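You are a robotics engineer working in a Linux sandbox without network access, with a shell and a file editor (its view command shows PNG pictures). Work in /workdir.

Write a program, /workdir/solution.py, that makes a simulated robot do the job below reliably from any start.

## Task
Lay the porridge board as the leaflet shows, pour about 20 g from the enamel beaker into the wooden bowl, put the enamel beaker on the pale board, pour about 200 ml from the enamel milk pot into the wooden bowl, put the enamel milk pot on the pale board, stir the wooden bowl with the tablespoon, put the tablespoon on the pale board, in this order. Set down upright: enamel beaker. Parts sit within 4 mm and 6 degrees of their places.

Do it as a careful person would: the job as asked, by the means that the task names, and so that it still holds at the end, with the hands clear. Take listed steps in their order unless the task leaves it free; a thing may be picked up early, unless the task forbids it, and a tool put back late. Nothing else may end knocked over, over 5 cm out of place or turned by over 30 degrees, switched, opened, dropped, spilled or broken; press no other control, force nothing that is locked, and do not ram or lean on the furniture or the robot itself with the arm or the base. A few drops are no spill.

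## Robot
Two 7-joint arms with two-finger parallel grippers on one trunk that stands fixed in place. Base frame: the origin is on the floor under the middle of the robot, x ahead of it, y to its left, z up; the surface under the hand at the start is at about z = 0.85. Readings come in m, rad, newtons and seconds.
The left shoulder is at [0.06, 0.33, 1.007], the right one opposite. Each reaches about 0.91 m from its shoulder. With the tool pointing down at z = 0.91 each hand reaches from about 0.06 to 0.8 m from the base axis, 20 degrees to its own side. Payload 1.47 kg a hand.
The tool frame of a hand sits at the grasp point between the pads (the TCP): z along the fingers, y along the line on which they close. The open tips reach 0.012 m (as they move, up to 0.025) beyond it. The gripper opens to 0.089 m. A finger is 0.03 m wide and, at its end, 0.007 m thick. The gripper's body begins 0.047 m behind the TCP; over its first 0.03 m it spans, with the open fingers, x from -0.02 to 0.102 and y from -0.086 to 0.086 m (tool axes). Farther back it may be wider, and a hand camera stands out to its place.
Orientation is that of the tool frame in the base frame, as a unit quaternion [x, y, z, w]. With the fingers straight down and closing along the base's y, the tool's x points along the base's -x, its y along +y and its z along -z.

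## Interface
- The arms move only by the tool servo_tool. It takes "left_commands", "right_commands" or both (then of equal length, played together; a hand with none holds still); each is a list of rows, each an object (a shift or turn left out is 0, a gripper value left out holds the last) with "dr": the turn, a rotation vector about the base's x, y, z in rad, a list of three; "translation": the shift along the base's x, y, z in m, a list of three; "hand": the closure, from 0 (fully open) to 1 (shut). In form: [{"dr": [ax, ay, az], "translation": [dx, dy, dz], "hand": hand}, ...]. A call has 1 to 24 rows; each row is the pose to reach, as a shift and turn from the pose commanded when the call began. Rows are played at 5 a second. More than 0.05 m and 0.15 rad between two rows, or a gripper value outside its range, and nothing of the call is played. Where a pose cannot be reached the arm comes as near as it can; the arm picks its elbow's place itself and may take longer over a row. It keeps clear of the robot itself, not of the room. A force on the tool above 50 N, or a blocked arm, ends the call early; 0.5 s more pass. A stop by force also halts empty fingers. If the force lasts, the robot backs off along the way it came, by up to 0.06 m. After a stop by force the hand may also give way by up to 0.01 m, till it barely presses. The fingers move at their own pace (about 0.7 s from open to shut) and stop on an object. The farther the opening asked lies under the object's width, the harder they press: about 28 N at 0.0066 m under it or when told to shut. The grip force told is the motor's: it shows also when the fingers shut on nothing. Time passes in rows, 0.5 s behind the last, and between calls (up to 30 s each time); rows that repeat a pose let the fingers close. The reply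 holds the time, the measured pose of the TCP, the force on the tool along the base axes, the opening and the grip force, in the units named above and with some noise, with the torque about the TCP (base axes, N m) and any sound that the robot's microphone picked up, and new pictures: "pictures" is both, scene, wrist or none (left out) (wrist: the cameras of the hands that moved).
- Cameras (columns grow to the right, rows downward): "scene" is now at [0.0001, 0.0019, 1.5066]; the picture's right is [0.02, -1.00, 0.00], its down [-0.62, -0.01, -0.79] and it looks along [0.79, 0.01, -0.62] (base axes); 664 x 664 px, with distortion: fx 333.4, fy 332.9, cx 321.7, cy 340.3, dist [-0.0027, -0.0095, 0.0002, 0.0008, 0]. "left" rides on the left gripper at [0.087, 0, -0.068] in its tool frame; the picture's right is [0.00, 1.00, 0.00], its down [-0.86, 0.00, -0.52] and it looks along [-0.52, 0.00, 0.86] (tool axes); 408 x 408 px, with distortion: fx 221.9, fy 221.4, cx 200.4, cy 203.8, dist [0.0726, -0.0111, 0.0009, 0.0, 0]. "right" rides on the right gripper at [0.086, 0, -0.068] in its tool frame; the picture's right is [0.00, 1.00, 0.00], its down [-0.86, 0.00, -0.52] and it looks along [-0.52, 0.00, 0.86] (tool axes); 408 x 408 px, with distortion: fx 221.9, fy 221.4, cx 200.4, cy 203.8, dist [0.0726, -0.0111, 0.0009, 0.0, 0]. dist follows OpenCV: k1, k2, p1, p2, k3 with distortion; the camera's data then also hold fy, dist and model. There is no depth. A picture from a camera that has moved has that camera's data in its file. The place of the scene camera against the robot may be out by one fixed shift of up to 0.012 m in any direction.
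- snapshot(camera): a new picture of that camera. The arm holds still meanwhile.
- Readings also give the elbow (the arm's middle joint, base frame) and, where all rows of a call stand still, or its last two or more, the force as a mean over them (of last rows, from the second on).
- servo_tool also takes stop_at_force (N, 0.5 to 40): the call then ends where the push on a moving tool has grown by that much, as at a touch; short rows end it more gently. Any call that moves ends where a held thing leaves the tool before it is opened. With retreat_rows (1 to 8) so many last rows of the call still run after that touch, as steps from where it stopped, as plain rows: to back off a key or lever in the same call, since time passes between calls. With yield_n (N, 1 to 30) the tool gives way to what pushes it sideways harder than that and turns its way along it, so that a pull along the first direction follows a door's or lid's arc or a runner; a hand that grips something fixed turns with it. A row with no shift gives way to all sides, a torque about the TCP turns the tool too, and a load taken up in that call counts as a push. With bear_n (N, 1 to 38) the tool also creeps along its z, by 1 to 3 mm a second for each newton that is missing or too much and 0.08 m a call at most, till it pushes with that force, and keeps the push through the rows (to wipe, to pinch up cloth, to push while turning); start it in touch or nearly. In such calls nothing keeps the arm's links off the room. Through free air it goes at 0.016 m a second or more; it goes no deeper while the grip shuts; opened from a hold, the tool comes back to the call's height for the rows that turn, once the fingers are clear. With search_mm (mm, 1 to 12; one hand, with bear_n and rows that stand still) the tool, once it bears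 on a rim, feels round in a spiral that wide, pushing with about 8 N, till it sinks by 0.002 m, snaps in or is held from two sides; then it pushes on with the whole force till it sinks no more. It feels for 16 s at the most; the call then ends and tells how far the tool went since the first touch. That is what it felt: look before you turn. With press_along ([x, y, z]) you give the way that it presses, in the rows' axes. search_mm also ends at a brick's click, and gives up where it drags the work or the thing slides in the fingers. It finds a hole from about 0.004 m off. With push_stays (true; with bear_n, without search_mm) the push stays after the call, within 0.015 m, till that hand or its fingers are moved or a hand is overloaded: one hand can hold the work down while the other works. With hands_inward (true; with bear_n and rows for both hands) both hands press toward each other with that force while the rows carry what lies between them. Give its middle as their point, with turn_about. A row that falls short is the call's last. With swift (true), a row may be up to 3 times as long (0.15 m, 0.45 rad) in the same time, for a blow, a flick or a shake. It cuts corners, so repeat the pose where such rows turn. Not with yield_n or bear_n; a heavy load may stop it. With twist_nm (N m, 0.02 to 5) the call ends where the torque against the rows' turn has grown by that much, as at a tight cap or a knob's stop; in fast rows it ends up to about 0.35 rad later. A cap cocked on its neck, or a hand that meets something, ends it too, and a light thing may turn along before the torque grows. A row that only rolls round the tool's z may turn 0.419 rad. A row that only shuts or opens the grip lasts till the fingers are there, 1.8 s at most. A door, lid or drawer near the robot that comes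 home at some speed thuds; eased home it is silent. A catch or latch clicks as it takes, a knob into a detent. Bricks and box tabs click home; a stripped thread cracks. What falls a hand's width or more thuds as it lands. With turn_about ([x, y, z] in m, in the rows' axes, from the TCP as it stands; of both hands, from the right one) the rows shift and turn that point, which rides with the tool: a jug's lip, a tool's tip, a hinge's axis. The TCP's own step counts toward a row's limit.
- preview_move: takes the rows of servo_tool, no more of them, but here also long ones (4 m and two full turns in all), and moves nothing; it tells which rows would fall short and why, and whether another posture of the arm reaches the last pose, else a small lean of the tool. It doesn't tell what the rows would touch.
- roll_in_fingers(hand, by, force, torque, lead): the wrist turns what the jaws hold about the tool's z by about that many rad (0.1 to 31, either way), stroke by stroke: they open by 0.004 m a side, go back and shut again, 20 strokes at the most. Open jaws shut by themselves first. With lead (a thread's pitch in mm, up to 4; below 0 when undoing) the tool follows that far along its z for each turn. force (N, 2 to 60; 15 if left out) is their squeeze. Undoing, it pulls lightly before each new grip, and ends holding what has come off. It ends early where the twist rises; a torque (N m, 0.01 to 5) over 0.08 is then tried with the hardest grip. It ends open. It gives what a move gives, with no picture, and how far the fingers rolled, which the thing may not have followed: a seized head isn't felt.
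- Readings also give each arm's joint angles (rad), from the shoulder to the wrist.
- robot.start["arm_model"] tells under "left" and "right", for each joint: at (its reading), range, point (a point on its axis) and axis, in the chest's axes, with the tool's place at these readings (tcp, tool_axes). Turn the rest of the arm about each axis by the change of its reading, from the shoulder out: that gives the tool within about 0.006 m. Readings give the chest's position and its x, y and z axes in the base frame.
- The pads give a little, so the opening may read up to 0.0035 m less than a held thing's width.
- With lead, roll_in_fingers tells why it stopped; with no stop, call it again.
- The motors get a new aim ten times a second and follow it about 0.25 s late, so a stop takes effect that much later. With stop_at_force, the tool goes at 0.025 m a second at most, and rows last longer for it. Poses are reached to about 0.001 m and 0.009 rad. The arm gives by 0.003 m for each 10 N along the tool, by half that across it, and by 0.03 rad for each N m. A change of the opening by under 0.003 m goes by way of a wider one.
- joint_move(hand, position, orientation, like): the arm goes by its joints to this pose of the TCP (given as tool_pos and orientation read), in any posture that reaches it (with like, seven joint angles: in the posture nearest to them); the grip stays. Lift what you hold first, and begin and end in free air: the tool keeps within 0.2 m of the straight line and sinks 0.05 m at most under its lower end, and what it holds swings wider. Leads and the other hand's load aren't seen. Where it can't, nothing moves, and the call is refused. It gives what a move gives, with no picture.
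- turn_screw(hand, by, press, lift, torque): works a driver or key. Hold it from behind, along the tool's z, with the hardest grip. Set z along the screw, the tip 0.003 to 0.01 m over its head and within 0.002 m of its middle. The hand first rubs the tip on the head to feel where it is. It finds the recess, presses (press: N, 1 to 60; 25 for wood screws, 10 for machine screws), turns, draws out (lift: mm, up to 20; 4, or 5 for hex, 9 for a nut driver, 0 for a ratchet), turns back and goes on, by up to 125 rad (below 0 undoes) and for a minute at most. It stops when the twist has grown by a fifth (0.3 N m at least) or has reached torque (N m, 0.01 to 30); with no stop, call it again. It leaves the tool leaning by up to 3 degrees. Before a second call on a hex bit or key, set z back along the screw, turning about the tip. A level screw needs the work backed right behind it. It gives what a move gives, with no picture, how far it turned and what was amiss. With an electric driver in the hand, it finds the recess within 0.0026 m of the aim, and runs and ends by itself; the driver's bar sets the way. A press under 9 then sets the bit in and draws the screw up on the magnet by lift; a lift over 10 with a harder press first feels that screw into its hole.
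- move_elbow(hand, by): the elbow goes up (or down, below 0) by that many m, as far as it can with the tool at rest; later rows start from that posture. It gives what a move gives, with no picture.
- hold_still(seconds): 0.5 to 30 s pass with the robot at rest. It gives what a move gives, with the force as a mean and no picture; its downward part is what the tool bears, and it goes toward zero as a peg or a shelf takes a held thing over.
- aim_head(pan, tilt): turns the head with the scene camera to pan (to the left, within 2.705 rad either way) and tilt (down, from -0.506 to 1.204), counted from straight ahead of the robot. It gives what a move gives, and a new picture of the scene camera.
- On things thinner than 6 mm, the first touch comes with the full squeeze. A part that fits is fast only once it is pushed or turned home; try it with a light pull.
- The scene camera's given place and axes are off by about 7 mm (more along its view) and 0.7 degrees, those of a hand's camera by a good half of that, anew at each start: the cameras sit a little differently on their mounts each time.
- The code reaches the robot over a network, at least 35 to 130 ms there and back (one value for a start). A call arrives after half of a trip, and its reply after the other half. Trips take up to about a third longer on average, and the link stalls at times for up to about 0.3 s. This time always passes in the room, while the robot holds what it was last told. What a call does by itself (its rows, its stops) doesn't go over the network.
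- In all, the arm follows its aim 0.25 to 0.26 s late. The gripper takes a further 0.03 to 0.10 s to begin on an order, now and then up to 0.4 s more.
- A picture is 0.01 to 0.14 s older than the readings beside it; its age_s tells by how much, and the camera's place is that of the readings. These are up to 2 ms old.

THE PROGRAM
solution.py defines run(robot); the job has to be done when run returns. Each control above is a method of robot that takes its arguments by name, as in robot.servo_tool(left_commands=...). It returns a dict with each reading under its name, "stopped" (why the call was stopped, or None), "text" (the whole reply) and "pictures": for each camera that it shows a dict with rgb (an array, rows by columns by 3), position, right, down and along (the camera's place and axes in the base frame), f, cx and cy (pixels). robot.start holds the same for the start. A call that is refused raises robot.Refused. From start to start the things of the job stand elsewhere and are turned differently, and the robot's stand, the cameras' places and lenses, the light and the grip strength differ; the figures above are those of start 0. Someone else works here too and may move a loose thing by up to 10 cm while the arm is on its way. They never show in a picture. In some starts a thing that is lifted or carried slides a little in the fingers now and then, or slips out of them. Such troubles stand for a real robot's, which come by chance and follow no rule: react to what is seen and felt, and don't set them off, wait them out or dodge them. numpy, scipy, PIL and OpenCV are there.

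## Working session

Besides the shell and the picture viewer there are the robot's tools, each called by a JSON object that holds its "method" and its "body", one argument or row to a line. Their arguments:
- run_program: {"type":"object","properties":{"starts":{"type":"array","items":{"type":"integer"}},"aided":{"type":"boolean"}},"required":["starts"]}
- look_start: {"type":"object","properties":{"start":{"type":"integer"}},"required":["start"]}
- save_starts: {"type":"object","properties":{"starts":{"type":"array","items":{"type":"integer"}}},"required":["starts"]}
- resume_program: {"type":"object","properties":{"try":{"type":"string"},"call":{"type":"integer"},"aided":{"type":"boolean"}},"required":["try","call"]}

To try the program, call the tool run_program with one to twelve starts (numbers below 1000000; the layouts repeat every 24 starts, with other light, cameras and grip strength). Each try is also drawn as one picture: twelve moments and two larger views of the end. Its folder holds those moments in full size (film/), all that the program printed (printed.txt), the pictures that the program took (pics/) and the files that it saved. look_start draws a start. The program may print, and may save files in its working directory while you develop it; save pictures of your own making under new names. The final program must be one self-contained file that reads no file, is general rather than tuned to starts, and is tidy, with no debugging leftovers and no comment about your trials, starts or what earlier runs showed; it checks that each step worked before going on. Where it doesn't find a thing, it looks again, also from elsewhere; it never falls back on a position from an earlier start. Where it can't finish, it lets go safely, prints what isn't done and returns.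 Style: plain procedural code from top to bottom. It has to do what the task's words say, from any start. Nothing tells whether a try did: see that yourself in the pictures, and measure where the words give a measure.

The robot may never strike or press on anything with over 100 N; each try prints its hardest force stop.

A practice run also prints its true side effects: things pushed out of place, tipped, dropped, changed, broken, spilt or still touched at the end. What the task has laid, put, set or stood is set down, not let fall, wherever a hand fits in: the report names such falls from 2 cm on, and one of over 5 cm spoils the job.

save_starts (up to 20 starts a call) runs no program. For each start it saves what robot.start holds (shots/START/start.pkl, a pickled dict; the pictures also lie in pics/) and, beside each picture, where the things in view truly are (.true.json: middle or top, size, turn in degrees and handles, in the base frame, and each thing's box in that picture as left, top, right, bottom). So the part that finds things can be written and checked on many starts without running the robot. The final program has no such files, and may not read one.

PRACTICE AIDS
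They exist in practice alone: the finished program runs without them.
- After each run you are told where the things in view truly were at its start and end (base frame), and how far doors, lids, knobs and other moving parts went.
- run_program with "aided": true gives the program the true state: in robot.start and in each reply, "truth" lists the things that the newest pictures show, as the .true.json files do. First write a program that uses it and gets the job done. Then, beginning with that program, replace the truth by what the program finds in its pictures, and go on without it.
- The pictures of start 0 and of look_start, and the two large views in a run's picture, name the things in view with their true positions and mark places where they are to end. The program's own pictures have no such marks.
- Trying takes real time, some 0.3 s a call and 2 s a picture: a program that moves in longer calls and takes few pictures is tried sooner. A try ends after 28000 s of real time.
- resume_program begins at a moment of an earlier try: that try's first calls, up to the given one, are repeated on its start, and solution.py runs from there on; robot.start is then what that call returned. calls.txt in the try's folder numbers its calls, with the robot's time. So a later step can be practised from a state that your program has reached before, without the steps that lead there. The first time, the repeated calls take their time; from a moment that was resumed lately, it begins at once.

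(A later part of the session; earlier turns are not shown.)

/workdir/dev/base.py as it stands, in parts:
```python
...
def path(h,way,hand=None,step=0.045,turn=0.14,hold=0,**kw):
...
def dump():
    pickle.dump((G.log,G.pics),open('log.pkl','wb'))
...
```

{"method": "run_program", "body": {
  "starts": [0],
  "aided": true
}}

```text
start 0: the program ran to its end; ended at 147 s after 100 calls; force stops 0; side effects: none; picture: runs/004_start0/film.png
truly, at the start (base frame, m): porridge board middle [0.52, 0.058, 0.858], turned -90.0 degrees; wooden bowl middle [0.523, 0.304, 0.882], turned -88.0 degrees; raspberry jar middle [0.706, 0.301, 0.887], turned 106.0 degrees; hazelnut jar middle [0.784, 0.169, 0.887], turned 147.0 degrees; enamel beaker middle [0.698, -0.073, 0.893], turned -10.0 degrees; pale board top [0.727, 0.239, 0.861], turned -87.0 degrees; enamel milk pot middle [0.518, -0.221, 0.9], turned 93.0 degrees; tablespoon middle [0.594, -0.38, 0.859], turned 179.0 degrees
truly, at the end (base frame, m): porridge board middle [0.52, 0.058, 0.858], turned -90.0 degrees; wooden bowl middle [0.523, 0.304, 0.882], turned -88.0 degrees; raspberry jar middle [0.706, 0.301, 0.887], turned 106.0 degrees; hazelnut jar middle [0.784, 0.169, 0.887], turned 147.0 degrees; enamel beaker middle [0.698, -0.073, 0.893], turned -10.0 degrees; pale board top [0.727, 0.239, 0.861], turned -87.0 degrees; enamel milk pot middle [0.529, -0.254, 0.9], turned 93.0 degrees; tablespoon middle [0.594, -0.38, 0.859], turned 179.0 degrees; trivet middle [0.605, -0.525, 0.859], turned -86.0 degrees; left hot plate heat dial middle [0.828, -0.49, 0.893], turned to 210.0 degrees (shut 210.0, open 0.0); kitchen scale middle [0.59, -0.75, 0.859], turned -93.0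 degrees; right hot plate heat dial middle [0.828, -0.72, 0.893], turned to 210.0 degrees (shut 210.0, open 0.0); porridge leaflet middle [0.859, -0.147, 0.983], turned -92.0 degrees; hot plate middle [0.969, -0.605, 0.892], turned -90.0 degrees
truly, parts that move: left hot plate heat dial turns from 210 (shut) to 0 (open) degrees: 210 at the start, 210 to 210 on the way, 210 at the end; right hot plate heat dial turns from 210 (shut) to 0 (open) degrees: 210 at the start, 210 to 210 on the way, 210 at the end
w 1.2773
short right 0.0056 0.024 [ 0.611 -0.146  0.98 ] [ 0.33   0.454 -0.339  2.328 -0.744 -1.175  0.368]
right [ 0.611 -0.146  0.98 ] pred [ 0.36  0.5  -0.38  2.31 -0.74 -1.23  0.38] 0.0002 got [ 0.33  0.45 -0.34  2.33 -0.74 -1.18  0.37] fk err [-0.1518 -0.4048 -1.1163] elbow 1.2476
short right 0.0064 0.021 [ 0.5605 -0.1442  1.08  ] [ 0.335  0.086 -0.356  2.485 -0.874 -1.005  0.463]
right [ 0.5605 -0.1442  1.08  ] pred [ 0.36  0.05 -0.37  2.49 -0.89 -0.95  0.48] 0.0001 got [ 0.34  0.09 -0.36  2.48 -0.87 -1.    0.46] fk err [ 0.4104 -0.4596 -0.2397] elbow 1.2961
right [ 0.4317 -0.221   1.08  ] pred [ 1.   -0.79 -0.46  2.46 -0.71  1.05  0.85] 0.0 got [ 1.03 -0.81 -0.48  2.47 -0.74  1.05  0.86] fk err [-0.5117  0.1853 -0.0238] elbow 1.2429
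right [ 0.4817 -0.221   1.0375] pred [ 1.06 -0.62 -0.64  2.45 -0.79  0.85  0.86] 0.0 got [ 1.04 -0.62 -0.62  2.45 -0.77  0.85  0.85] fk err [-0.4305  0.4011  0.0286] elbow 1.2748
right [ 0.4178 -0.221   1.0009] pred [ 0.66 -0.89 -0.34  2.95 -1.68  0.51  1.67] 0.0 got [ 0.66 -0.89 -0.34  2.95 -1.68  0.51  1.68] fk err [-0.0316  0.2435  0.6479] elbow 1.2332
short right 0.0225 0.174 [ 0.3552 -0.221   0.98  ] [ 0.276 -1.101  0.314  3.161 -2.098  0.401  2.506]
right [ 0.3552 -0.221   0.98  ] pred [ 0.05 -1.6   1.12  3.13 -1.92  0.    3.02] 0.0482 got [ 0.28 -1.1   0.31  3.16 -2.1   0.4   2.51] fk err [-0.4109 -0.1461 -0.3469] elbow 1.1839
short right 0.1035 0.005 [ 0.3269 -0.2204  1.08  ] [ 0.271 -1.126  0.311  3.163 -2.079  0.379  2.477]
right [ 0.3269 -0.2204  1.08  ] pred [-0.36 -1.68  0.41  2.95 -2.15 -0.54  2.59] 0.0001 got [ 0.27 -1.13  0.31  3.16 -2.08  0.38  2.48] fk err [-0.4585  0.0181 -0.2683] elbow 1.1798
right [ 0.5069 -0.38    1.08  ] pred [-1.12 -0.05  0.9   1.74 -2.96 -0.92  2.87] 0.0001 got [-1.18 -0.06  0.94  1.75 -2.94 -0.92  2.84] fk err [-0.1927  0.1626  0.161 ] elbow 1.3006
right [ 0.5569 -0.38    0.9565] pred [-0.19  0.17  0.05  1.85 -3.02 -0.6   2.91] 0.0 got [-0.29  0.17  0.17  1.86 -3.08 -0.6   2.96] fk err [-0.2396 -0.2654 -0.3319] elbow 1.2885
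right [ 0.5813 -0.4149  0.9565] pred [-0.61  0.82  0.44  1.03 -2.93 -1.32  1.57] 0.0 got [-0.52  0.8   0.25  1.02 -2.78 -1.35  1.49] fk err [-0.0792  0.2129 -0.0358] elbow 1.1751
short right 0.0145 0.138 [ 0.5783 -0.4692  0.9424] [-0.709  1.279  0.733  0.487 -2.936 -1.658  1.41 ]
right [ 0.5783 -0.4692  0.9424] pred [-0.52  1.26 -0.39  0.61 -1.83 -1.63  1.05] 0.1132 got [-0.71  1.28  0.73  0.49 -2.94 -1.66  1.41] fk err [-0.0505 -0.4638 -0.1716] elbow 1.0573
```

```bash
cd /workdir; cut -c1-215 runs/004_start0/printed.txt | head -56 | sed 's/fk err.*elbow/el/'; cat > dev/sheet.py <<'EOF'
import sys,pickle,numpy as np,cv2
def sheet(ims,path,cols=4,size=408):
    rows=(len(ims)+cols-1)//cols
    out=np.zeros((rows*size,cols*size,3),np.uint8)
    for i,im in enumerate(ims):
        s=size/max(im.shape[:2]); im=cv2.resize(im,None,fx=s,fy=s,interpolation=cv2.INTER_AREA if s<1 else cv2.INTER_CUBIC)[:size,:size]
        out[(i//cols)*size:(i//cols)*size+im.shape[0],(i%cols)*size:(i%cols)*size+im.shape[1]]=im
    cv2.imwrite(path,out[...,::-1])
if __name__=='__main__':
    log,pics=pickle.load(open(sys.argv[1]+'/log.pkl','rb'))
    idx=eval(sys.argv[2]); cols=int(sys.argv[3]) if len(sys.argv)>3 else 4; size=int(sys.argv[4]) if len(sys.argv)>4 else 408
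    ims=[]
    for i in idx:
        im=pics[i]['rgb'].copy(); cv2.putText(im,f"{i} {pics[i]['tag']}",(3,14),0,0.45,(255,255,0),1); ims.append(im)
    sheet(ims,'/tmp/m0.png',cols,size)
EOF
python3 dev/sheet.py runs/004_start0 "range(21,37)"
```

```text
left [0.4  0.2  1.12] pred [ 1.16 -0.47 -0.59  1.96 -0.25  1.58 -2.52] 0.0 got [ 1.14 -0.46 -0.57  1.95 -0.25  1.59 -2.53] el 1.2896
left [0.4516 0.058  1.0465] pred [ 1.24 -0.01 -0.63  1.82 -0.01  1.33 -2.53] 0.0001 got [ 1.21 -0.   -0.61  1.81 -0.    1.33 -2.54] el 1.3007
left [0.5398 0.058  1.0379] pred [ 0.64  0.81 -0.55  0.7   0.53  2.11 -2.8 ] 0.0001 got [ 0.67  0.79 -0.58  0.74  0.55  2.1  -2.81] el 1.1807
short left 0.0022 0.062 [0.5201 0.0578 1.0585] [ 0.075  1.21   2.018  0.878 -1.518  2.482 -3.06 ]
left [0.5201 0.0578 1.0585] pred [ 0.07  1.21  2.02  0.9  -1.53  2.49 -3.02] 0.026 got [ 0.08  1.21  2.02  0.88 -1.52  2.48 -3.06] el 1.1316
short left 0.0279 1.102 [0.5101 0.0408 1.0379] [ 0.07   1.215  2.014  0.894 -1.513  2.48  -3.061]
left [0.5101 0.0408 1.0379] pred [-0.13  1.22  1.96  1.47 -1.57  2.31 -3.02] 0.2762 got [ 0.07  1.22  2.01  0.89 -1.51  2.48 -3.06] el 1.1293
short left 0.0347 2.151 [0.485  0.058  1.0554] [ 0.079  1.237  2.063  0.901 -1.559  2.506 -3.054]
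left [0.485  0.058  1.0554] pred [-0.61  1.28  2.14  2.07 -1.57  1.88 -3.02] 0.5388 got [ 0.08  1.24  2.06  0.9  -1.56  2.51 -3.05] el 1.1244
short left 0.1073 2.144 [0.4829 0.058  0.9555] [ 0.077  1.237  2.061  0.904 -1.559  2.505 -3.061]
left [0.4829 0.058  0.9555] pred [-0.77  1.15  1.89  2.25 -1.57  1.52 -3.02] 0.5083 got [ 0.08  1.24  2.06  0.9  -1.56  2.5  -3.06] el 1.1244
short left 0.0633 2.145 [0.5729 0.058  1.0208] [ 0.084  1.278  2.136  0.927 -1.63   2.541 -3.061]
left [0.5729 0.058  1.0208] pred [-0.23  1.43  2.15  1.32 -1.57  2.16 -3.02] 0.6381 got [ 0.08  1.28  2.14  0.93 -1.63  2.54 -3.06] el 1.1181
short left 0.1318 2.189 [0.4054 0.058  0.9852] [ 0.075  1.285  2.138  0.946 -1.623  2.543 -3.06 ]
left [0.4054 0.058  0.9852] pred [-1.51  0.47  2.54  2.64 -1.61  1.05 -3.02] 0.3581 got [ 0.08  1.28  2.14  0.95 -1.62  2.54 -3.06] el 1.1189
left [0.5101 0.0752 1.0379] pred [-0.48  1.85  2.41  2.   -1.67  2.03  0.27] 0.0 got [-0.58  1.76  2.31  2.   -1.58  1.91  0.28] el 0.9878
left [0.522  0.0615 1.0389] pred [-0.35  1.62  2.33  1.5  -1.36  2.1  -0.81] 0.0 got [-0.35  1.62  2.33  1.49 -1.35  2.1  -0.82] el 1.0282
left [0.4  0.2  1.12] pred [-0.86  1.37  2.51  2.09 -1.16  2.17  1.38] 0.0 got [-0.86  1.37  2.51  2.09 -1.16  2.18  1.39] el 1.1051
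left [0.25 0.45 1.15] pred [-1.37  1.64  3.02  2.14 -0.8   2.55  1.08] 0.0002 got [-1.37  1.64  3.03  2.14 -0.8   2.55  1.09] el 1.0409
right [ 0.4  -0.2   1.12] pred [ 1.15 -0.47 -0.58  1.96 -0.25  1.58 -2.52] 0.0 got [ 1.13 -0.47 -0.57  1.96 -0.25  1.58 -2.53] el 1.2874
right [0.4516 0.058  1.0465] pred [ 1.24  0.29 -0.55  1.49  0.15  1.4  -2.46] 0.0 got [ 1.24  0.29 -0.55  1.49  0.15  1.4  -2.46] el 1.2741
short right 0.0295 0.139 [0.5398 0.058  1.0379] [ 0.764  0.869 -0.422  0.553  0.49   2.007 -2.548]
right [0.5398 0.058  1.0379] pred [ 0.47  0.93  0.4   0.51 -0.04  2.05 -2.37] 0.0402 got [ 0.76  0.87 -0.42  0.55  0.49  2.01 -2.55] el 1.1601
short right 0.021 0.985 [0.5201 0.0582 1.0585] [ 0.702  0.946 -0.302  0.389  0.417  2.075 -2.557]
right [0.5201 0.0582 1.0585] pred [ 0.64  0.86  0.4   0.54 -0.39  2.1  -3.02] 0.1265 got [ 0.7   0.95 -0.3   0.39  0.42  2.08 -2.56] el 1.1378
short right 0.0163 2.014 [0.5101 0.0752 1.0379] [ 0.665  0.878 -0.086  0.508  0.232  2.009 -2.55 ]
right [0.5101 0.0752 1.0379] pred [ 0.35  1.09  1.63  0.93 -1.57  2.19 -3.02] 0.3101 got [ 0.66  0.88 -0.09  0.51  0.23  2.01 -2.55] el 1.1547
short right 0.0296 3.027 [0.485  0.058  1.0554] [ 0.653  0.916 -0.042  0.436  0.197  2.046 -2.566]
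right [0.485  0.058  1.0554] pred [-0.26  1.11  1.92  1.77 -1.57  1.8  -3.02] 0.5192 got [ 0.65  0.92 -0.04  0.44  0.2   2.05 -2.57] el 1.1443
short right 0.0837 2.955 [0.4829 0.058  0.9555] [ 0.663  0.956 -0.038  0.37   0.171  2.086 -2.625]
right [0.4829 0.058  0.9555] pred [-0.34  1.06  1.71  1.95 -1.57  1.54 -3.02] 0.4829 got [ 0.66  0.96 -0.04  0.37  0.17  2.09 -2.62] el 1.1332
short right 0.0669 2.899 [0.5729 0.058  1.0208] [ 0.661  0.941 -0.023  0.398  0.148  2.072 -2.688]
right [0.5729 0.058  1.0208] pred [ 0.14  1.28  1.95  0.88 -1.57  2.04 -3.02] 0.6527 got [ 0.66  0.94 -0.02  0.4   0.15  2.07 -2.69] el 1.1377
short right 0.1115 2.885 [0.4054 0.058  0.9852] [ 0.667  0.99  -0.019  0.311  0.134  2.119 -2.705]
right [0.4054 0.058  0.9852] pred [-0.47  0.33  1.72  2.29 -1.57  1.23 -3.02] 0.3434 got [ 0.67  0.99 -0.02  0.31  0.13  2.12 -2.7 ] el 1.1227
right [0.5101 0.0408 1.0379] pred [ 0.55  1.76  0.01 -0.02  0.49  2.72 -0.01] 0.5997 got [ 0.7   0.06 -0.07  1.91  0.25  0.78 -0.56] el 1.2962
right [0.522  0.0545 1.0389] pred [ 0.56  0.41  0.    1.33  0.35  1.4  -1.59] 0.0 got [ 0.59  0.41 -0.04  1.34  0.37  1.39 -1.61] el 1.2549
right [ 0.4  -0.2   1.12] pred [ 0.31 -0.61  0.09  2.23 -0.06  1.24  0.4 ] 0.0 got [ 0.31 -0.6   0.09  2.22 -0.06  1.24  0.41] el 1.2794
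right [ 0.25 -0.45  1.15] pred [ 0.19 -1.17 -0.34  2.31 -0.31  1.65 -0.08] 0.0 got [ 0.18 -1.16 -0.34  2.31 -0.31  1.65 -0.08] el 1.1724
left [0.1997 0.448  1.08  ] pred [-1.65  1.86  3.02  2.42 -0.68  2.45  0.97] 0.0002 got [-1.71  1.86  3.    2.43 -0.69  2.41  0.91] el 0.9727
left [0.4359 0.304  1.08  ] pred [-1.31  1.6   2.5   2.41 -1.35  1.96  1.07] 0.0 got [-1.5   1.44  2.45  2.42 -1.24  1.75  1.01] el 1.0847
left [0.4859 0.304  0.9795] pred [-1.52  1.55  2.13  2.53 -1.55  1.6   1.02] 0.0001 got [-1.52  1.55  2.13  2.53 -1.55  1.6   1.02] el 1.042
left [0.4325 0.304  0.9654] pred [-2.09  1.83  1.83  3.1  -2.2   1.25  1.03] 0.0 got [-2.46  0.99  2.28  2.98 -2.13  0.48  1.59] el 1.1952
short left 0.0148 0.112 [0.3868 0.304  0.98  ] [-2.824  1.056  2.625  3.108 -2.651  0.339  2.257]
left [0.3868 0.304  0.98  ] pred [-3.02  1.16  3.    3.13 -2.84  0.3   2.74] 0.0356 got [-2.82  1.06  2.62  3.11 -2.65  0.34  2.26] el 1.1892
short left 0.1367 0.862 [0.386 0.441 0.98 ] [-2.824  1.056  2.625  3.108 -2.649  0.339  2.257]
left [0.386 0.441 0.98 ] pred [-2.22  1.6   1.4   2.22 -3.02 -0.79  1.31] 0.0002 got [-2.82  1.06  2.62  3.11 -2.65  0.34  2.26] el 1.1892
short left 0.0653 0.004 [0.3509 0.3052 1.08  ] [-3.06   1.251  2.721  3.124 -2.22   0.073  1.824]
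left [0.3509 0.3052 1.08  ] pred [-3.02  1.28  3.02  2.84 -2.91 -0.32  2.97] 0.0712 got [-3.06  1.25  2.72  3.12 -2.22  0.07  1.82] el 1.145
left [0.5895 0.301  1.08  ] pred [-2.73  0.28  2.64  2.34 -1.62  0.01  1.47] 0.0001 got [-2.47  0.34  2.42  2.35 -1.66  0.09  1.46] el 1.2977
left [0.6395 0.301  0.9266] pred [-1.15  0.38  1.19  2.21 -2.58  0.35  2.31] 0.0 got [-1.14  0.36  1.18  2.22 -2.58  0.34  2.33] el 1.2768
left [0.6074 0.301  0.98  ] pred [-1.69  0.37  1.75  2.5  -2.94  0.73  2.65] 0.0001 got [-1.63  0.46  1.7   2.5  -2.92  0.75  2.54] el 1.2706
left [0.6638 0.301  0.931 ] pred [-0.98  0.4   1.04  2.1  -1.01  0.34  0.8 ] 0.0 got [-0.95  0.37  1.    2.11 -0.97  0.31  0.77] el 1.2704
left [0.6138 0.3025 1.08  ] pred [-1.85  0.39  2.03  2.11 -0.68  0.67  0.52] 0.0 got [-1.85  0.39  2.03  2.1  -0.67  0.67  0.51] el 1.2868
left [0.6675 0.169  1.08  ] pred [-1.96 -0.07  2.14  2.04 -1.35  0.14  1.5 ] 0.0 got [-1.92 -0.05  2.12  2.05 -1.33  0.15  1.47] el 1.2959
left [0.7175 0.169  0.9266] pred [-2.49 -0.48  2.66  1.77 -2.37  0.1   2.67] 0.0002 got [-2.5  -0.48  2.68  1.78 -2.39  0.12  2.68] el 1.243
```

View /tmp/m0.png

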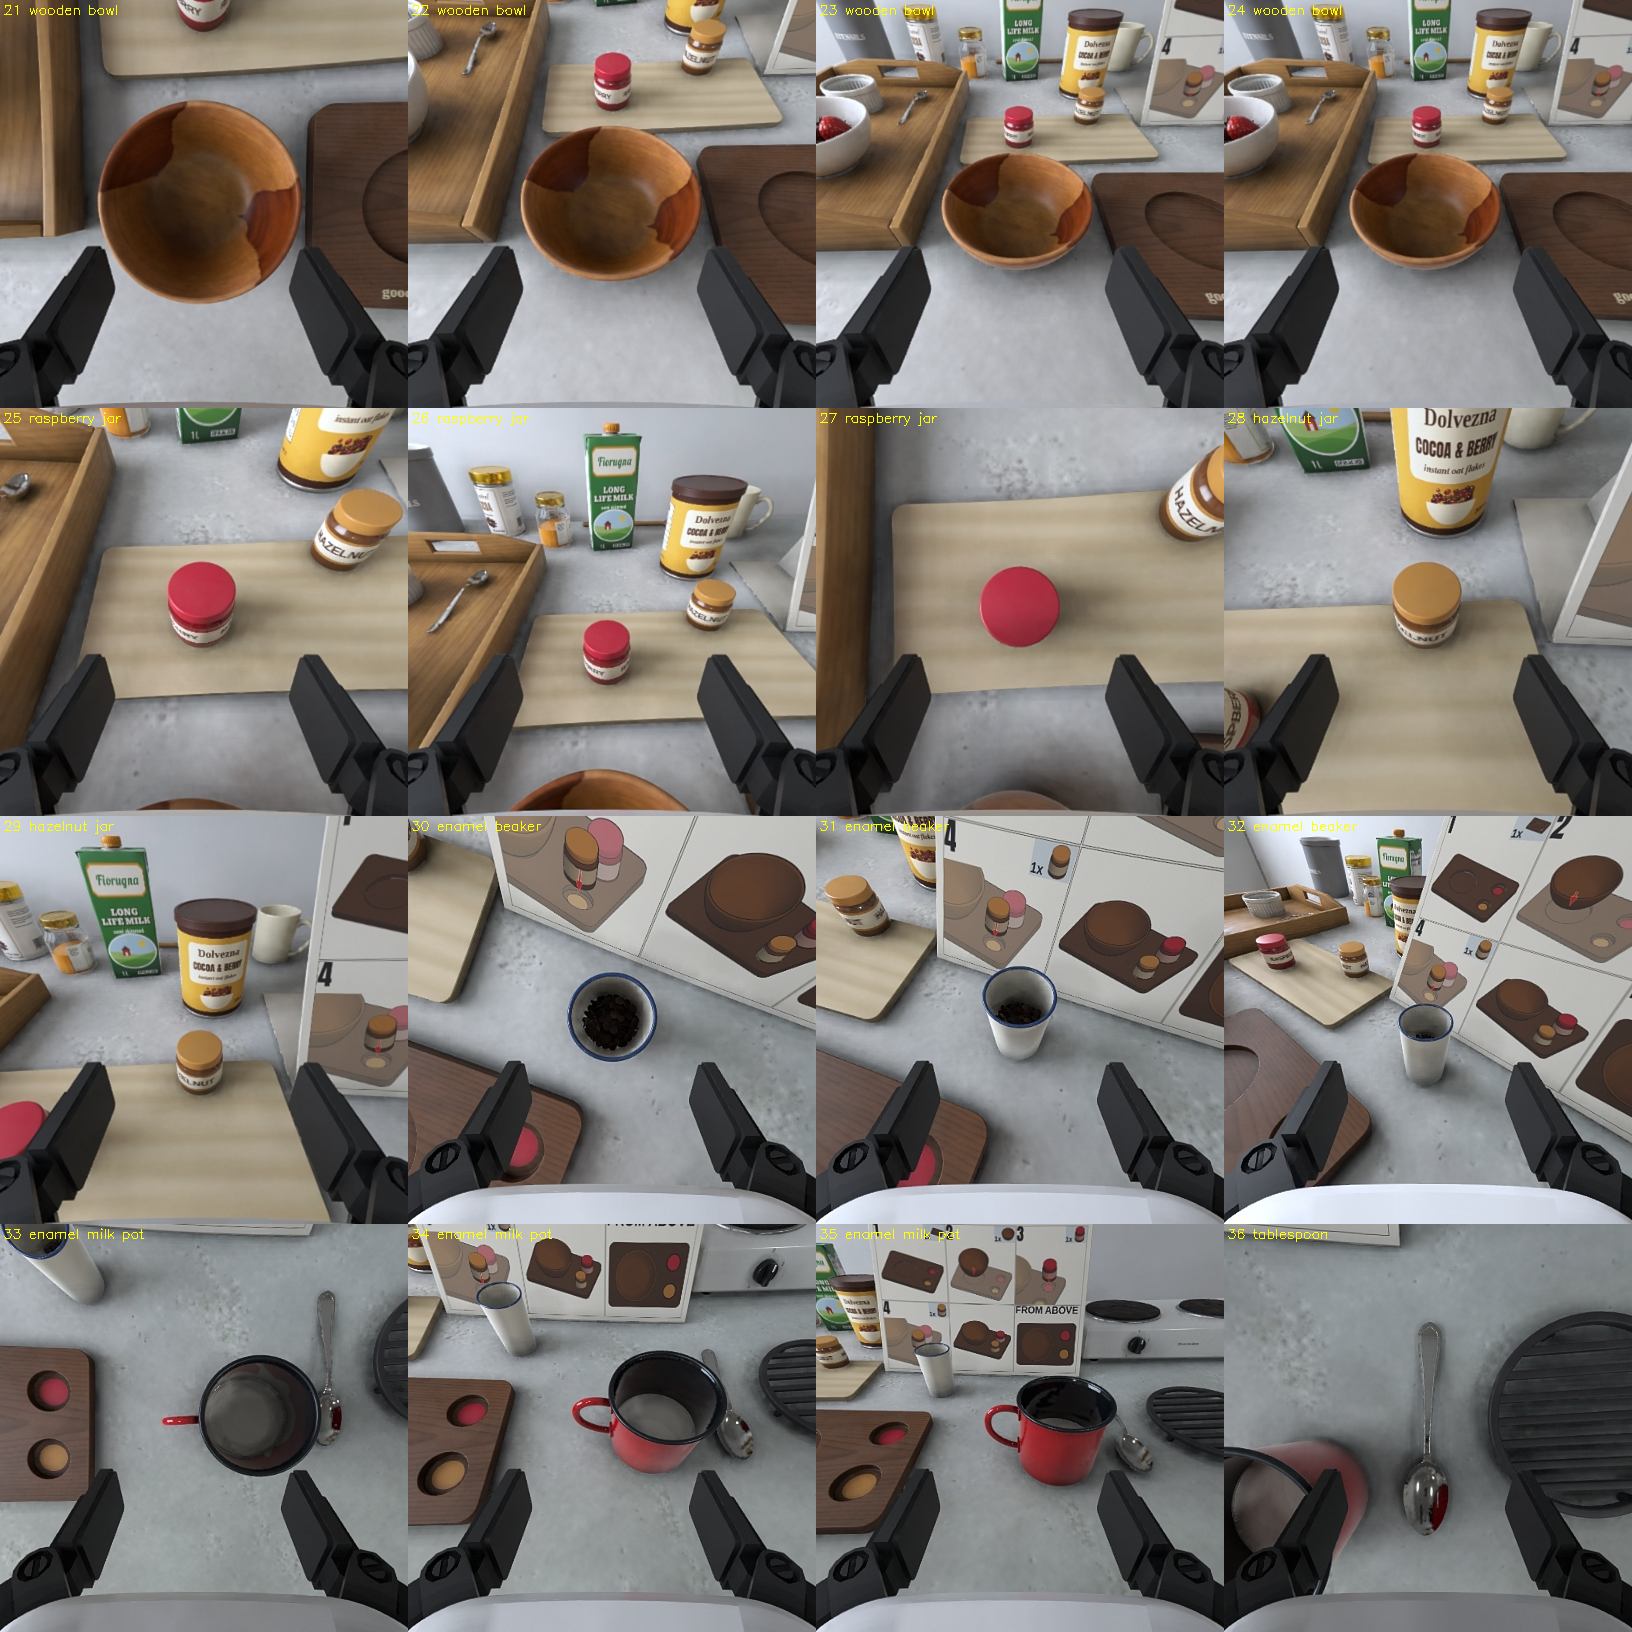

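```bash
cd /workdir; cat > dev/vis.py <<'EOF'
import numpy as np, cv2, pickle
from scipy.spatial.transform import Rotation as Rot
from scipy.ndimage import map_coordinates
from scipy.optimize import least_squares
np.set_printoptions(precision=4,suppress=True,linewidth=160)
def rot(v): return Rot.from_rotvec(v).as_matrix()
def campose(p,c=None):
    A=np.c_[p['right'],p['down'],p['along']]; U,_,V=np.linalg.svd(A); A=U@V
    if c is None: return np.array(p['position']),A
    return p['position']+A@c[:3],A@rot(c[3:6])
def project(p,P,c=None):
    o,A=campose(p,c); X=(np.asarray(P)-o)@A
    x=X[...,0]/X[...,2]; y=X[...,1]/X[...,2]; k1,k2,p1,p2,k3=p['dist']; r=x*x+y*y
    g=1+k1*r+k2*r*r+k3*r**3
    return np.stack([p['f']*(x*g+2*p1*x*y+p2*(r+2*x*x))+p['cx'],p['fy']*(y*g+p1*(r+2*y*y)+2*p2*x*y)+p['cy']],-1)
def rays(p,uv,c=None):
    K=np.array([[p['f'],0,p['cx']],[0,p['fy'],p['cy']],[0,0,1]])
    n=cv2.undistortPoints(np.asarray(uv,float).reshape(-1,1,2),K,np.array(p['dist'],float)).reshape(-1,2)
    o,A=campose(p,c); return o,np.c_[n,np.ones(len(n))]@A.T
def onplane(p,uv,z,c=None):
    o,d=rays(p,uv,c); return o+d*((z-o[2])/d[:,2])[:,None]
def ortho(p,centre,half,z,res=0.0005,c=None):
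    xs=np.arange(half[0],-half[0],-res)+centre[0]; ys=np.arange(half[1],-half[1],-res)+centre[1]
    X,Y=np.meshgrid(xs,ys,indexing='ij'); uv=project(p,np.stack([X,Y,np.full_like(X,z)],-1),c).astype(np.float32)
    return cv2.remap(p['rgb'],uv[...,0],uv[...,1],cv2.INTER_CUBIC)
EOF
cat > /tmp/a.py <<'EOF'
import sys; sys.path.insert(0,'dev')
from vis import *; from sheet import sheet
log,pics=pickle.load(open('runs/004_start0/log.pkl','rb'))
ims=[ortho(pics[i],(0.52,0.058),(0.11,0.16),0.866,0.0004) for i in (1,2,9,19)]
cv2.imwrite('/tmp/m0.png',np.vstack([np.hstack(ims[:2]),np.hstack(ims[2:])])[...,::-1])
EOF
python3 /tmp/a.py
```

```text
(no output)
```

View /tmp/m0.png

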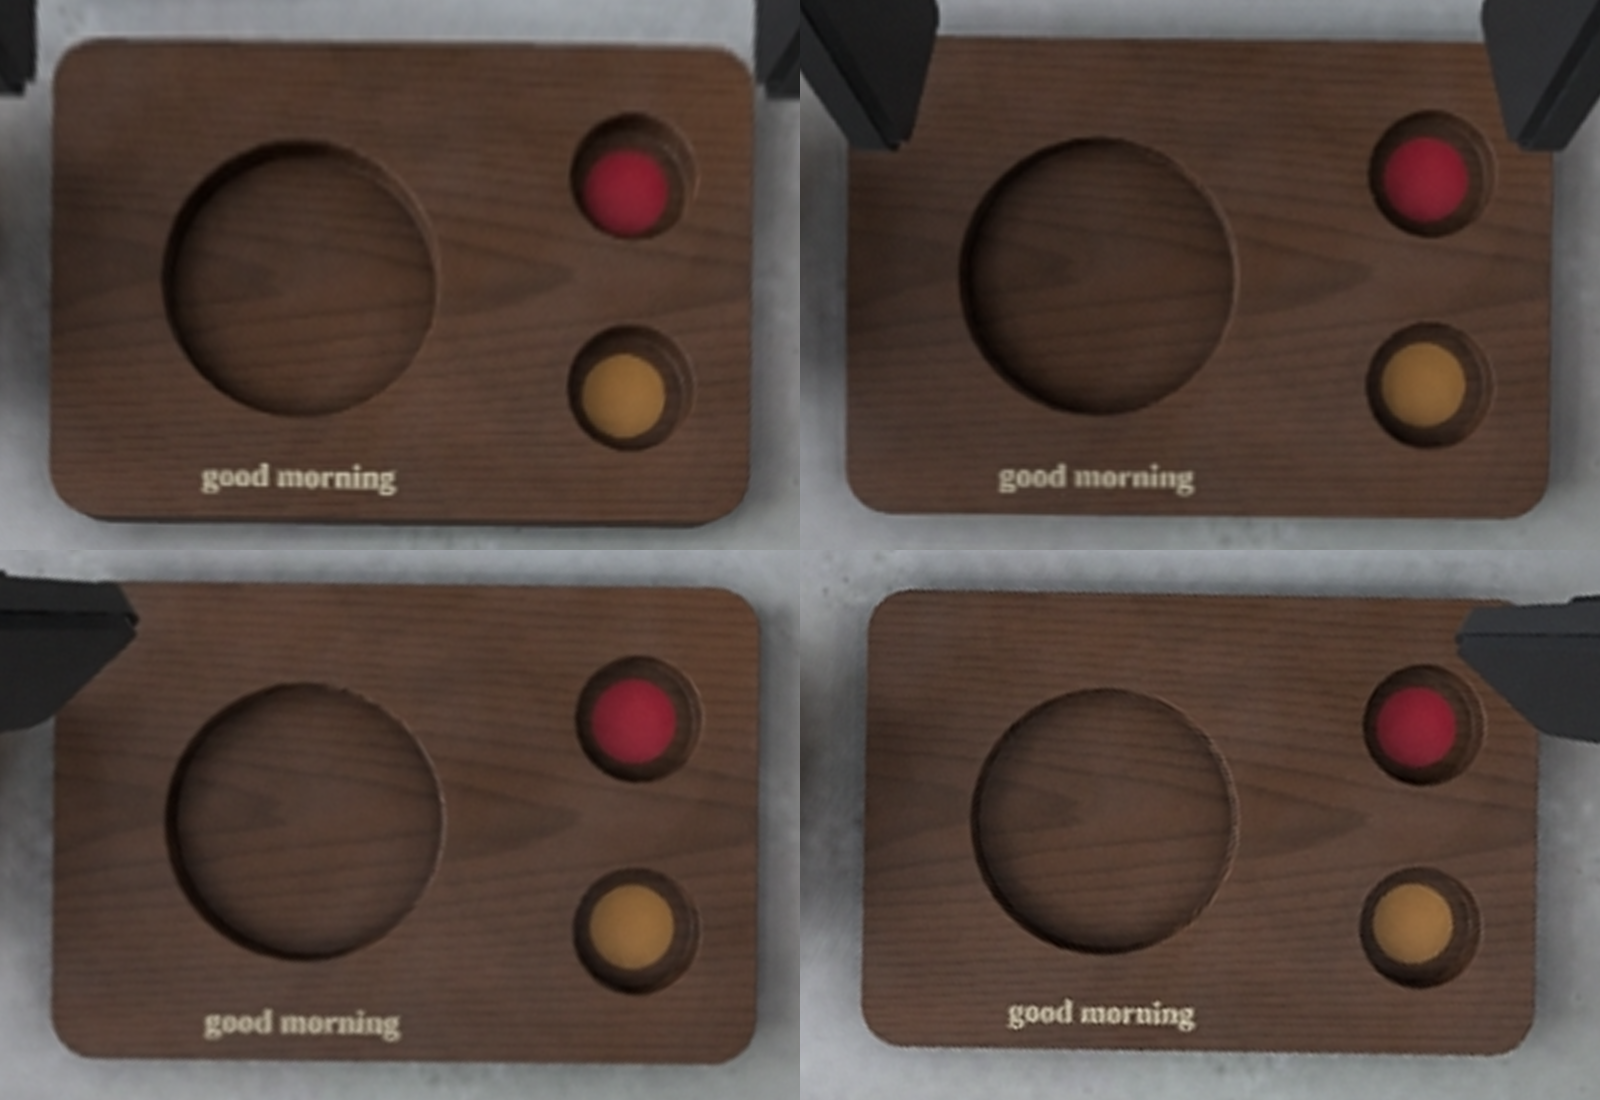

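```bash
cd /workdir; cat >> dev/vis.py <<'EOF'
def rz(a): return rot([0,0,a])
def ring(r,z,n=48,c=(0,0)):
    a=np.arange(n)*2*np.pi/n
    return np.c_[c[0]+r*np.cos(a),c[1]+r*np.sin(a),np.full(n,z)]
def slab(a,b,r,z0,z1):
    P=ring(r,0,48); P[:,0]+=np.sign(P[:,0]+1e-9)*(a/2-r); P[:,1]+=np.sign(P[:,1]+1e-9)*(b/2-r)
    return np.r_[P+[0,0,z0],P+[0,0,z1]]
def hull(p,P,c=None,gap=4.):
    """weights W (n x len(P)) as index pairs + fraction, and outward normals"""
    uv=project(p,P,c); h=cv2.convexHull(uv.astype(np.float32),returnPoints=False).ravel()
    a=h; b=np.roll(h,-1); L=np.linalg.norm(uv[b]-uv[a],axis=1); s=np.r_[0,np.cumsum(L)]
    t=np.arange(0,s[-1],gap); k=np.searchsorted(s,t,'right')-1; f=(t-s[k])/L[k]
    d=(uv[b]-uv[a])[k]/L[k,None]; n=np.c_[d[:,1],-d[:,0]]
    if np.sum(n*(uv[a[k]]-uv.mean(0)))<0: n=-n
    return a[k],b[k],f[:,None],n
def fingers(p):
    m=np.zeros(p['rgb'].shape[:2],bool)
    if p['rgb'].shape[0]<500:
        g=cv2.GaussianBlur(p['rgb'],(0,0),1.5).astype(int)
        dark=((g.max(2)<70)&(g.max(2)-g.min(2)<12)).astype(np.uint8); dark[:225]=0
        n,l=cv2.connectedComponents(dark)
        for k in set(l[330:400,:30].ravel())|set(l[330:400,-30:].ravel()):
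            if k: m|=l==k
        m[362:]=True
        m=cv2.dilate(m.astype(np.uint8),np.ones((9,9)))>0
    return m
def edges(p,uv,n,reach):
    if 'sm' not in p: p['sm']=cv2.GaussianBlur(p['rgb'].astype(np.float32),(0,0),0.7); p['mask']=fingers(p)
    s=np.arange(-reach-1,reach+1.01,0.5); t=np.c_[-n[:,1],n[:,0]]
    prof=0
    for o in (-1.2,0,1.2):
        q=(uv[:,None]+n[:,None]*s[None,:,None]+o*t[:,None]).astype(np.float32)
        prof=prof+cv2.remap(p['sm'],q[...,0],q[...,1],cv2.INTER_CUBIC,borderMode=cv2.BORDER_REPLICATE)/3
    g=np.linalg.norm(prof[:,2:]-prof[:,:-2],axis=2); s=s[1:-1]
    k=np.argmax(g[:,1:-1]*np.exp(-0.5*(s[1:-1]/reach)**2),1)+1; i=np.arange(len(k))
    k=np.clip(k+np.argmax(np.c_[g[i,k-1],g[i,k],g[i,k+1]],1)-1,1,len(s)-2)
    a,b,c=g[i,k-1],g[i,k],g[i,k+1]; d=s[k]+0.25*(a-c)/np.minimum(a-2*b+c,-1e-6)
    H,W=p['mask'].shape; u=np.round(uv).astype(int)
    ok=(u[:,0]>2)&(u[:,1]>2)&(u[:,0]<W-3)&(u[:,1]<H-3)
    ok&=~p['mask'][np.clip(u[:,1],0,H-1),np.clip(u[:,0],0,W-1)]
    return uv+n*d[:,None], ok&(b>=a)&(b>=c)&(b>4), ok
def fit(x0,sig,items,reaches=(8,4,2,2),verbose=False):
    """items: (pic, shape(x)->P, cam(x)->c)"""
    x0=np.array(x0,float); sig=np.array(sig,float); x=x0.copy()
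    for reach in reaches:
        obs=[]; tot=0
        for p,shape,cam in items:
            P=shape(x); a,b,f,n=hull(p,P,cam(x)); uv=project(p,P[a]*(1-f)+P[b]*f,cam(x))
            e,ok,seen=edges(p,uv,n,reach); obs.append((a[ok],b[ok],f[ok],n[ok],e[ok])); tot+=seen.sum()
        def res(x):
            out=[]
            for (p,shape,cam),(a,b,f,n,e) in zip(items,obs):
                P=shape(x); out.append(np.sum((project(p,P[a]*(1-f)+P[b]*f,cam(x))-e)*n,1))
            return np.concatenate(out)
        r=res(x); J=np.stack([(res(x+np.eye(len(x))[i]*sig[i]*1e-3)-r)*1e3 for i in range(len(x))],1); z0=(x-x0)/sig; z=np.zeros(len(x))
        for it in range(15):
            w=1/(1+((r+J@z)/max(0.4,reach/6))**2)
            H=J.T@(J*w[:,None])+np.eye(len(x)); z=-np.linalg.solve(H,J.T@(w*r)+z0)
        x=x+z*sig
    r=res(x)
    if verbose: print('n',len(r),'of',tot,'median',np.median(np.abs(r)).round(3),'bias',np.median(r).round(3),'inl',np.mean(np.abs(r)<1).round(2),'sd',np.sqrt(np.diag(np.linalg.inv(H)))*sig*1000)
    return x
def draw(p,P,c=None,im=None,k=3,col=(0,255,0)):
    if im is None: im=cv2.resize(p['rgb'],None,fx=k,fy=k,interpolation=cv2.INTER_CUBIC)
    a,b,f,n=hull(p,P,c,2.); uv=project(p,P[a]*(1-f)+P[b]*f,c)
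    for u,v in (uv+0.5)*k-0.5: cv2.circle(im,(int(round(u)),int(round(v))),0,col,-1)
    return im
EOF
cat > /tmp/a.py <<'EOF'
import sys; sys.path.insert(0,'dev')
from vis import *; from sheet import sheet
log,pics=pickle.load(open('runs/004_start0/log.pkl','rb'))
def W(x,P): return P@rz(x[2]).T+[x[0],x[1],x[3]]
cams={'left':lambda x:x[4:10],'right':lambda x:x[10:16],'scene':lambda x:x[16:22]}
items=[]
for i in (0,1,2,3,9,10,11,12,13,19,20):
    p=pics[i]; c=cams[p['cam']]
    items+=[(p,lambda x:W(x,slab(x[22],x[23],x[24],0,0.016)),c),(p,lambda x:W(x,ring(x[25],x[26],48,(x[27],x[28]))),c),(p,lambda x:W(x,ring(x[25],x[26],48,(x[27],-x[29]))),c)]
x0=[0.52,0.058,-np.pi/2,0.85]+[0]*18+[0.28,0.19,0.018,0.017,0.006,0.092,0.042,0.042]
sig=[.01,.01,.05,1e-5]+([.004]*3+[.007]*3)*2+[.007]*3+[.012]*3+[.001,.001,.005,.002,.003,.003,.003,.003]
x=fit(x0,sig,items,(8,5,3,2,2),True); print(x[:4],x[4:10],x[10:16],x[16:22],x[22:],sep='\n')
cal={k:f(x) for k,f in cams.items()}; pickle.dump(cal,open('/tmp/cal4.pkl','wb'))
for c0,r0 in (((-0.04,0),0.055),((0.092,0.042),0.025),((0.092,-0.042),0.025)):
    it=[(pics[i],lambda y:W(x,ring(y[2],0.016,64,y[:2])),lambda y,i=i:cal[pics[i]['cam']]) for i in (1,2,3,9,10,11,12,19,20)]
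    print(fit([*c0,r0],[.002]*3,it,(2,1.5,1.5),True))
# things
def rev(prof,n=64): return np.concatenate([ring(r,z,n) for r,z in prof])
def thing(ids,c0,zs,rs,free_top=True):
    zs=np.array(zs)
    def shape(y): return rev(zip(y[2:],zs))+[y[0],y[1],c0[2]]
    y=fit([c0[0],c0[1]]+list(rs),[.003,.003]+[.002]*len(rs),[(pics[i],shape,lambda y,i=i:cal[pics[i]['cam']]) for i in ids],(4,3,2,2),True); print(y)
    out=[]
    for i in ids:
        im=draw(pics[i],shape(y),cal[pics[i]['cam']],k=4); uv=project(pics[i],shape(y),cal[pics[i]['cam']])*4; m=(uv.max(0)+uv.min(0))/2; h=(uv.max(0)-uv.min(0)).max()/2+25
        out.append(cv2.getRectSubPix(im,(int(2*h),int(2*h)),tuple(m)))
    return out
ims=thing((21,22,23),(0.523,0.304,0.85),[0,0.01,0.025,0.04,0.055,0.063],[0.035,0.048,0.062,0.071,0.076,0.076])
ims+=thing((25,26,27),(0.706,0.301,0.861),[0,0.003,0.03,0.04,0.052],[0.021,0.023,0.023,0.024,0.023])
ims+=thing((30,31,32),(0.698,-0.073,0.85),[0,0.084],[0.02,0.028])
ims+=thing((33,34,35),(0.529,-0.254,0.85),[0,0.01,0.098],[0.042,0.05,0.055])
sheet(ims,'/tmp/m0.png',4,400)
EOF
python3 /tmp/a.py
```

```text
n 2141 of 2157 median 0.155 bias 0.002 inl 1.0 sd [0.0595 0.0747 3.6172 0.01   0.6986 0.5448 0.7285 1.7003 2.2183 3.4821 0.7514 0.609  0.7508 1.8743 2.2829 3.508  5.1791 4.392  2.9225 5.2462 6.2167 4.6525
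 0.7282 0.5044 0.3768 0.0874 0.4748 0.3032 0.2397 0.185 ]
[ 0.5205  0.0574 -1.5858  0.85  ]
[ 0.0005  0.0016  0.0024 -0.0001 -0.0034  0.005 ]
[-0.0019  0.0002 -0.01   -0.0007  0.0051 -0.0014]
[-0.0045  0.0001  0.0055  0.0072 -0.003   0.0014]
[0.2798 0.1898 0.0188 0.017  0.0075 0.0919 0.042  0.042 ]
n 602 of 610 median 0.194 bias 0.002 inl 0.96 sd [0.0893 0.0851 0.0623]
[-0.0408 -0.0002  0.0551]
n 267 of 268 median 0.183 bias -0.002 inl 1.0 sd [0.1258 0.1271 0.0897]
[0.0914 0.0418 0.0251]
n 286 of 287 median 0.156 bias -0.003 inl 0.99 sd [0.1143 0.115  0.0814]
[ 0.0914 -0.0422  0.0251]
n 361 of 391 median 0.309 bias 0.049 inl 0.79 sd [0.0874 0.0897 2.     2.     2.     0.2106 0.1499 0.0652]
[0.5241 0.304  0.035  0.048  0.062  0.0717 0.076  0.0757]
n 168 of 173 median 0.284 bias -0.002 inl 0.87 sd [0.1879 0.0923 2.     0.2484 2.     0.2005 0.1105]
[0.7071 0.3008 0.021  0.0241 0.023  0.0236 0.022 ]
n 180 of 188 median 0.627 bias -0.069 inl 0.71 sd [0.1697 0.1243 0.2574 0.1112]
[ 0.6981 -0.0733  0.0236  0.0274]
n 114 of 273 median 0.943 bias -0.03 inl 0.52 sd [0.288  0.2611 2.     0.4597 0.2052]
[ 0.5289 -0.2548  0.042   0.0506  0.0546]
```

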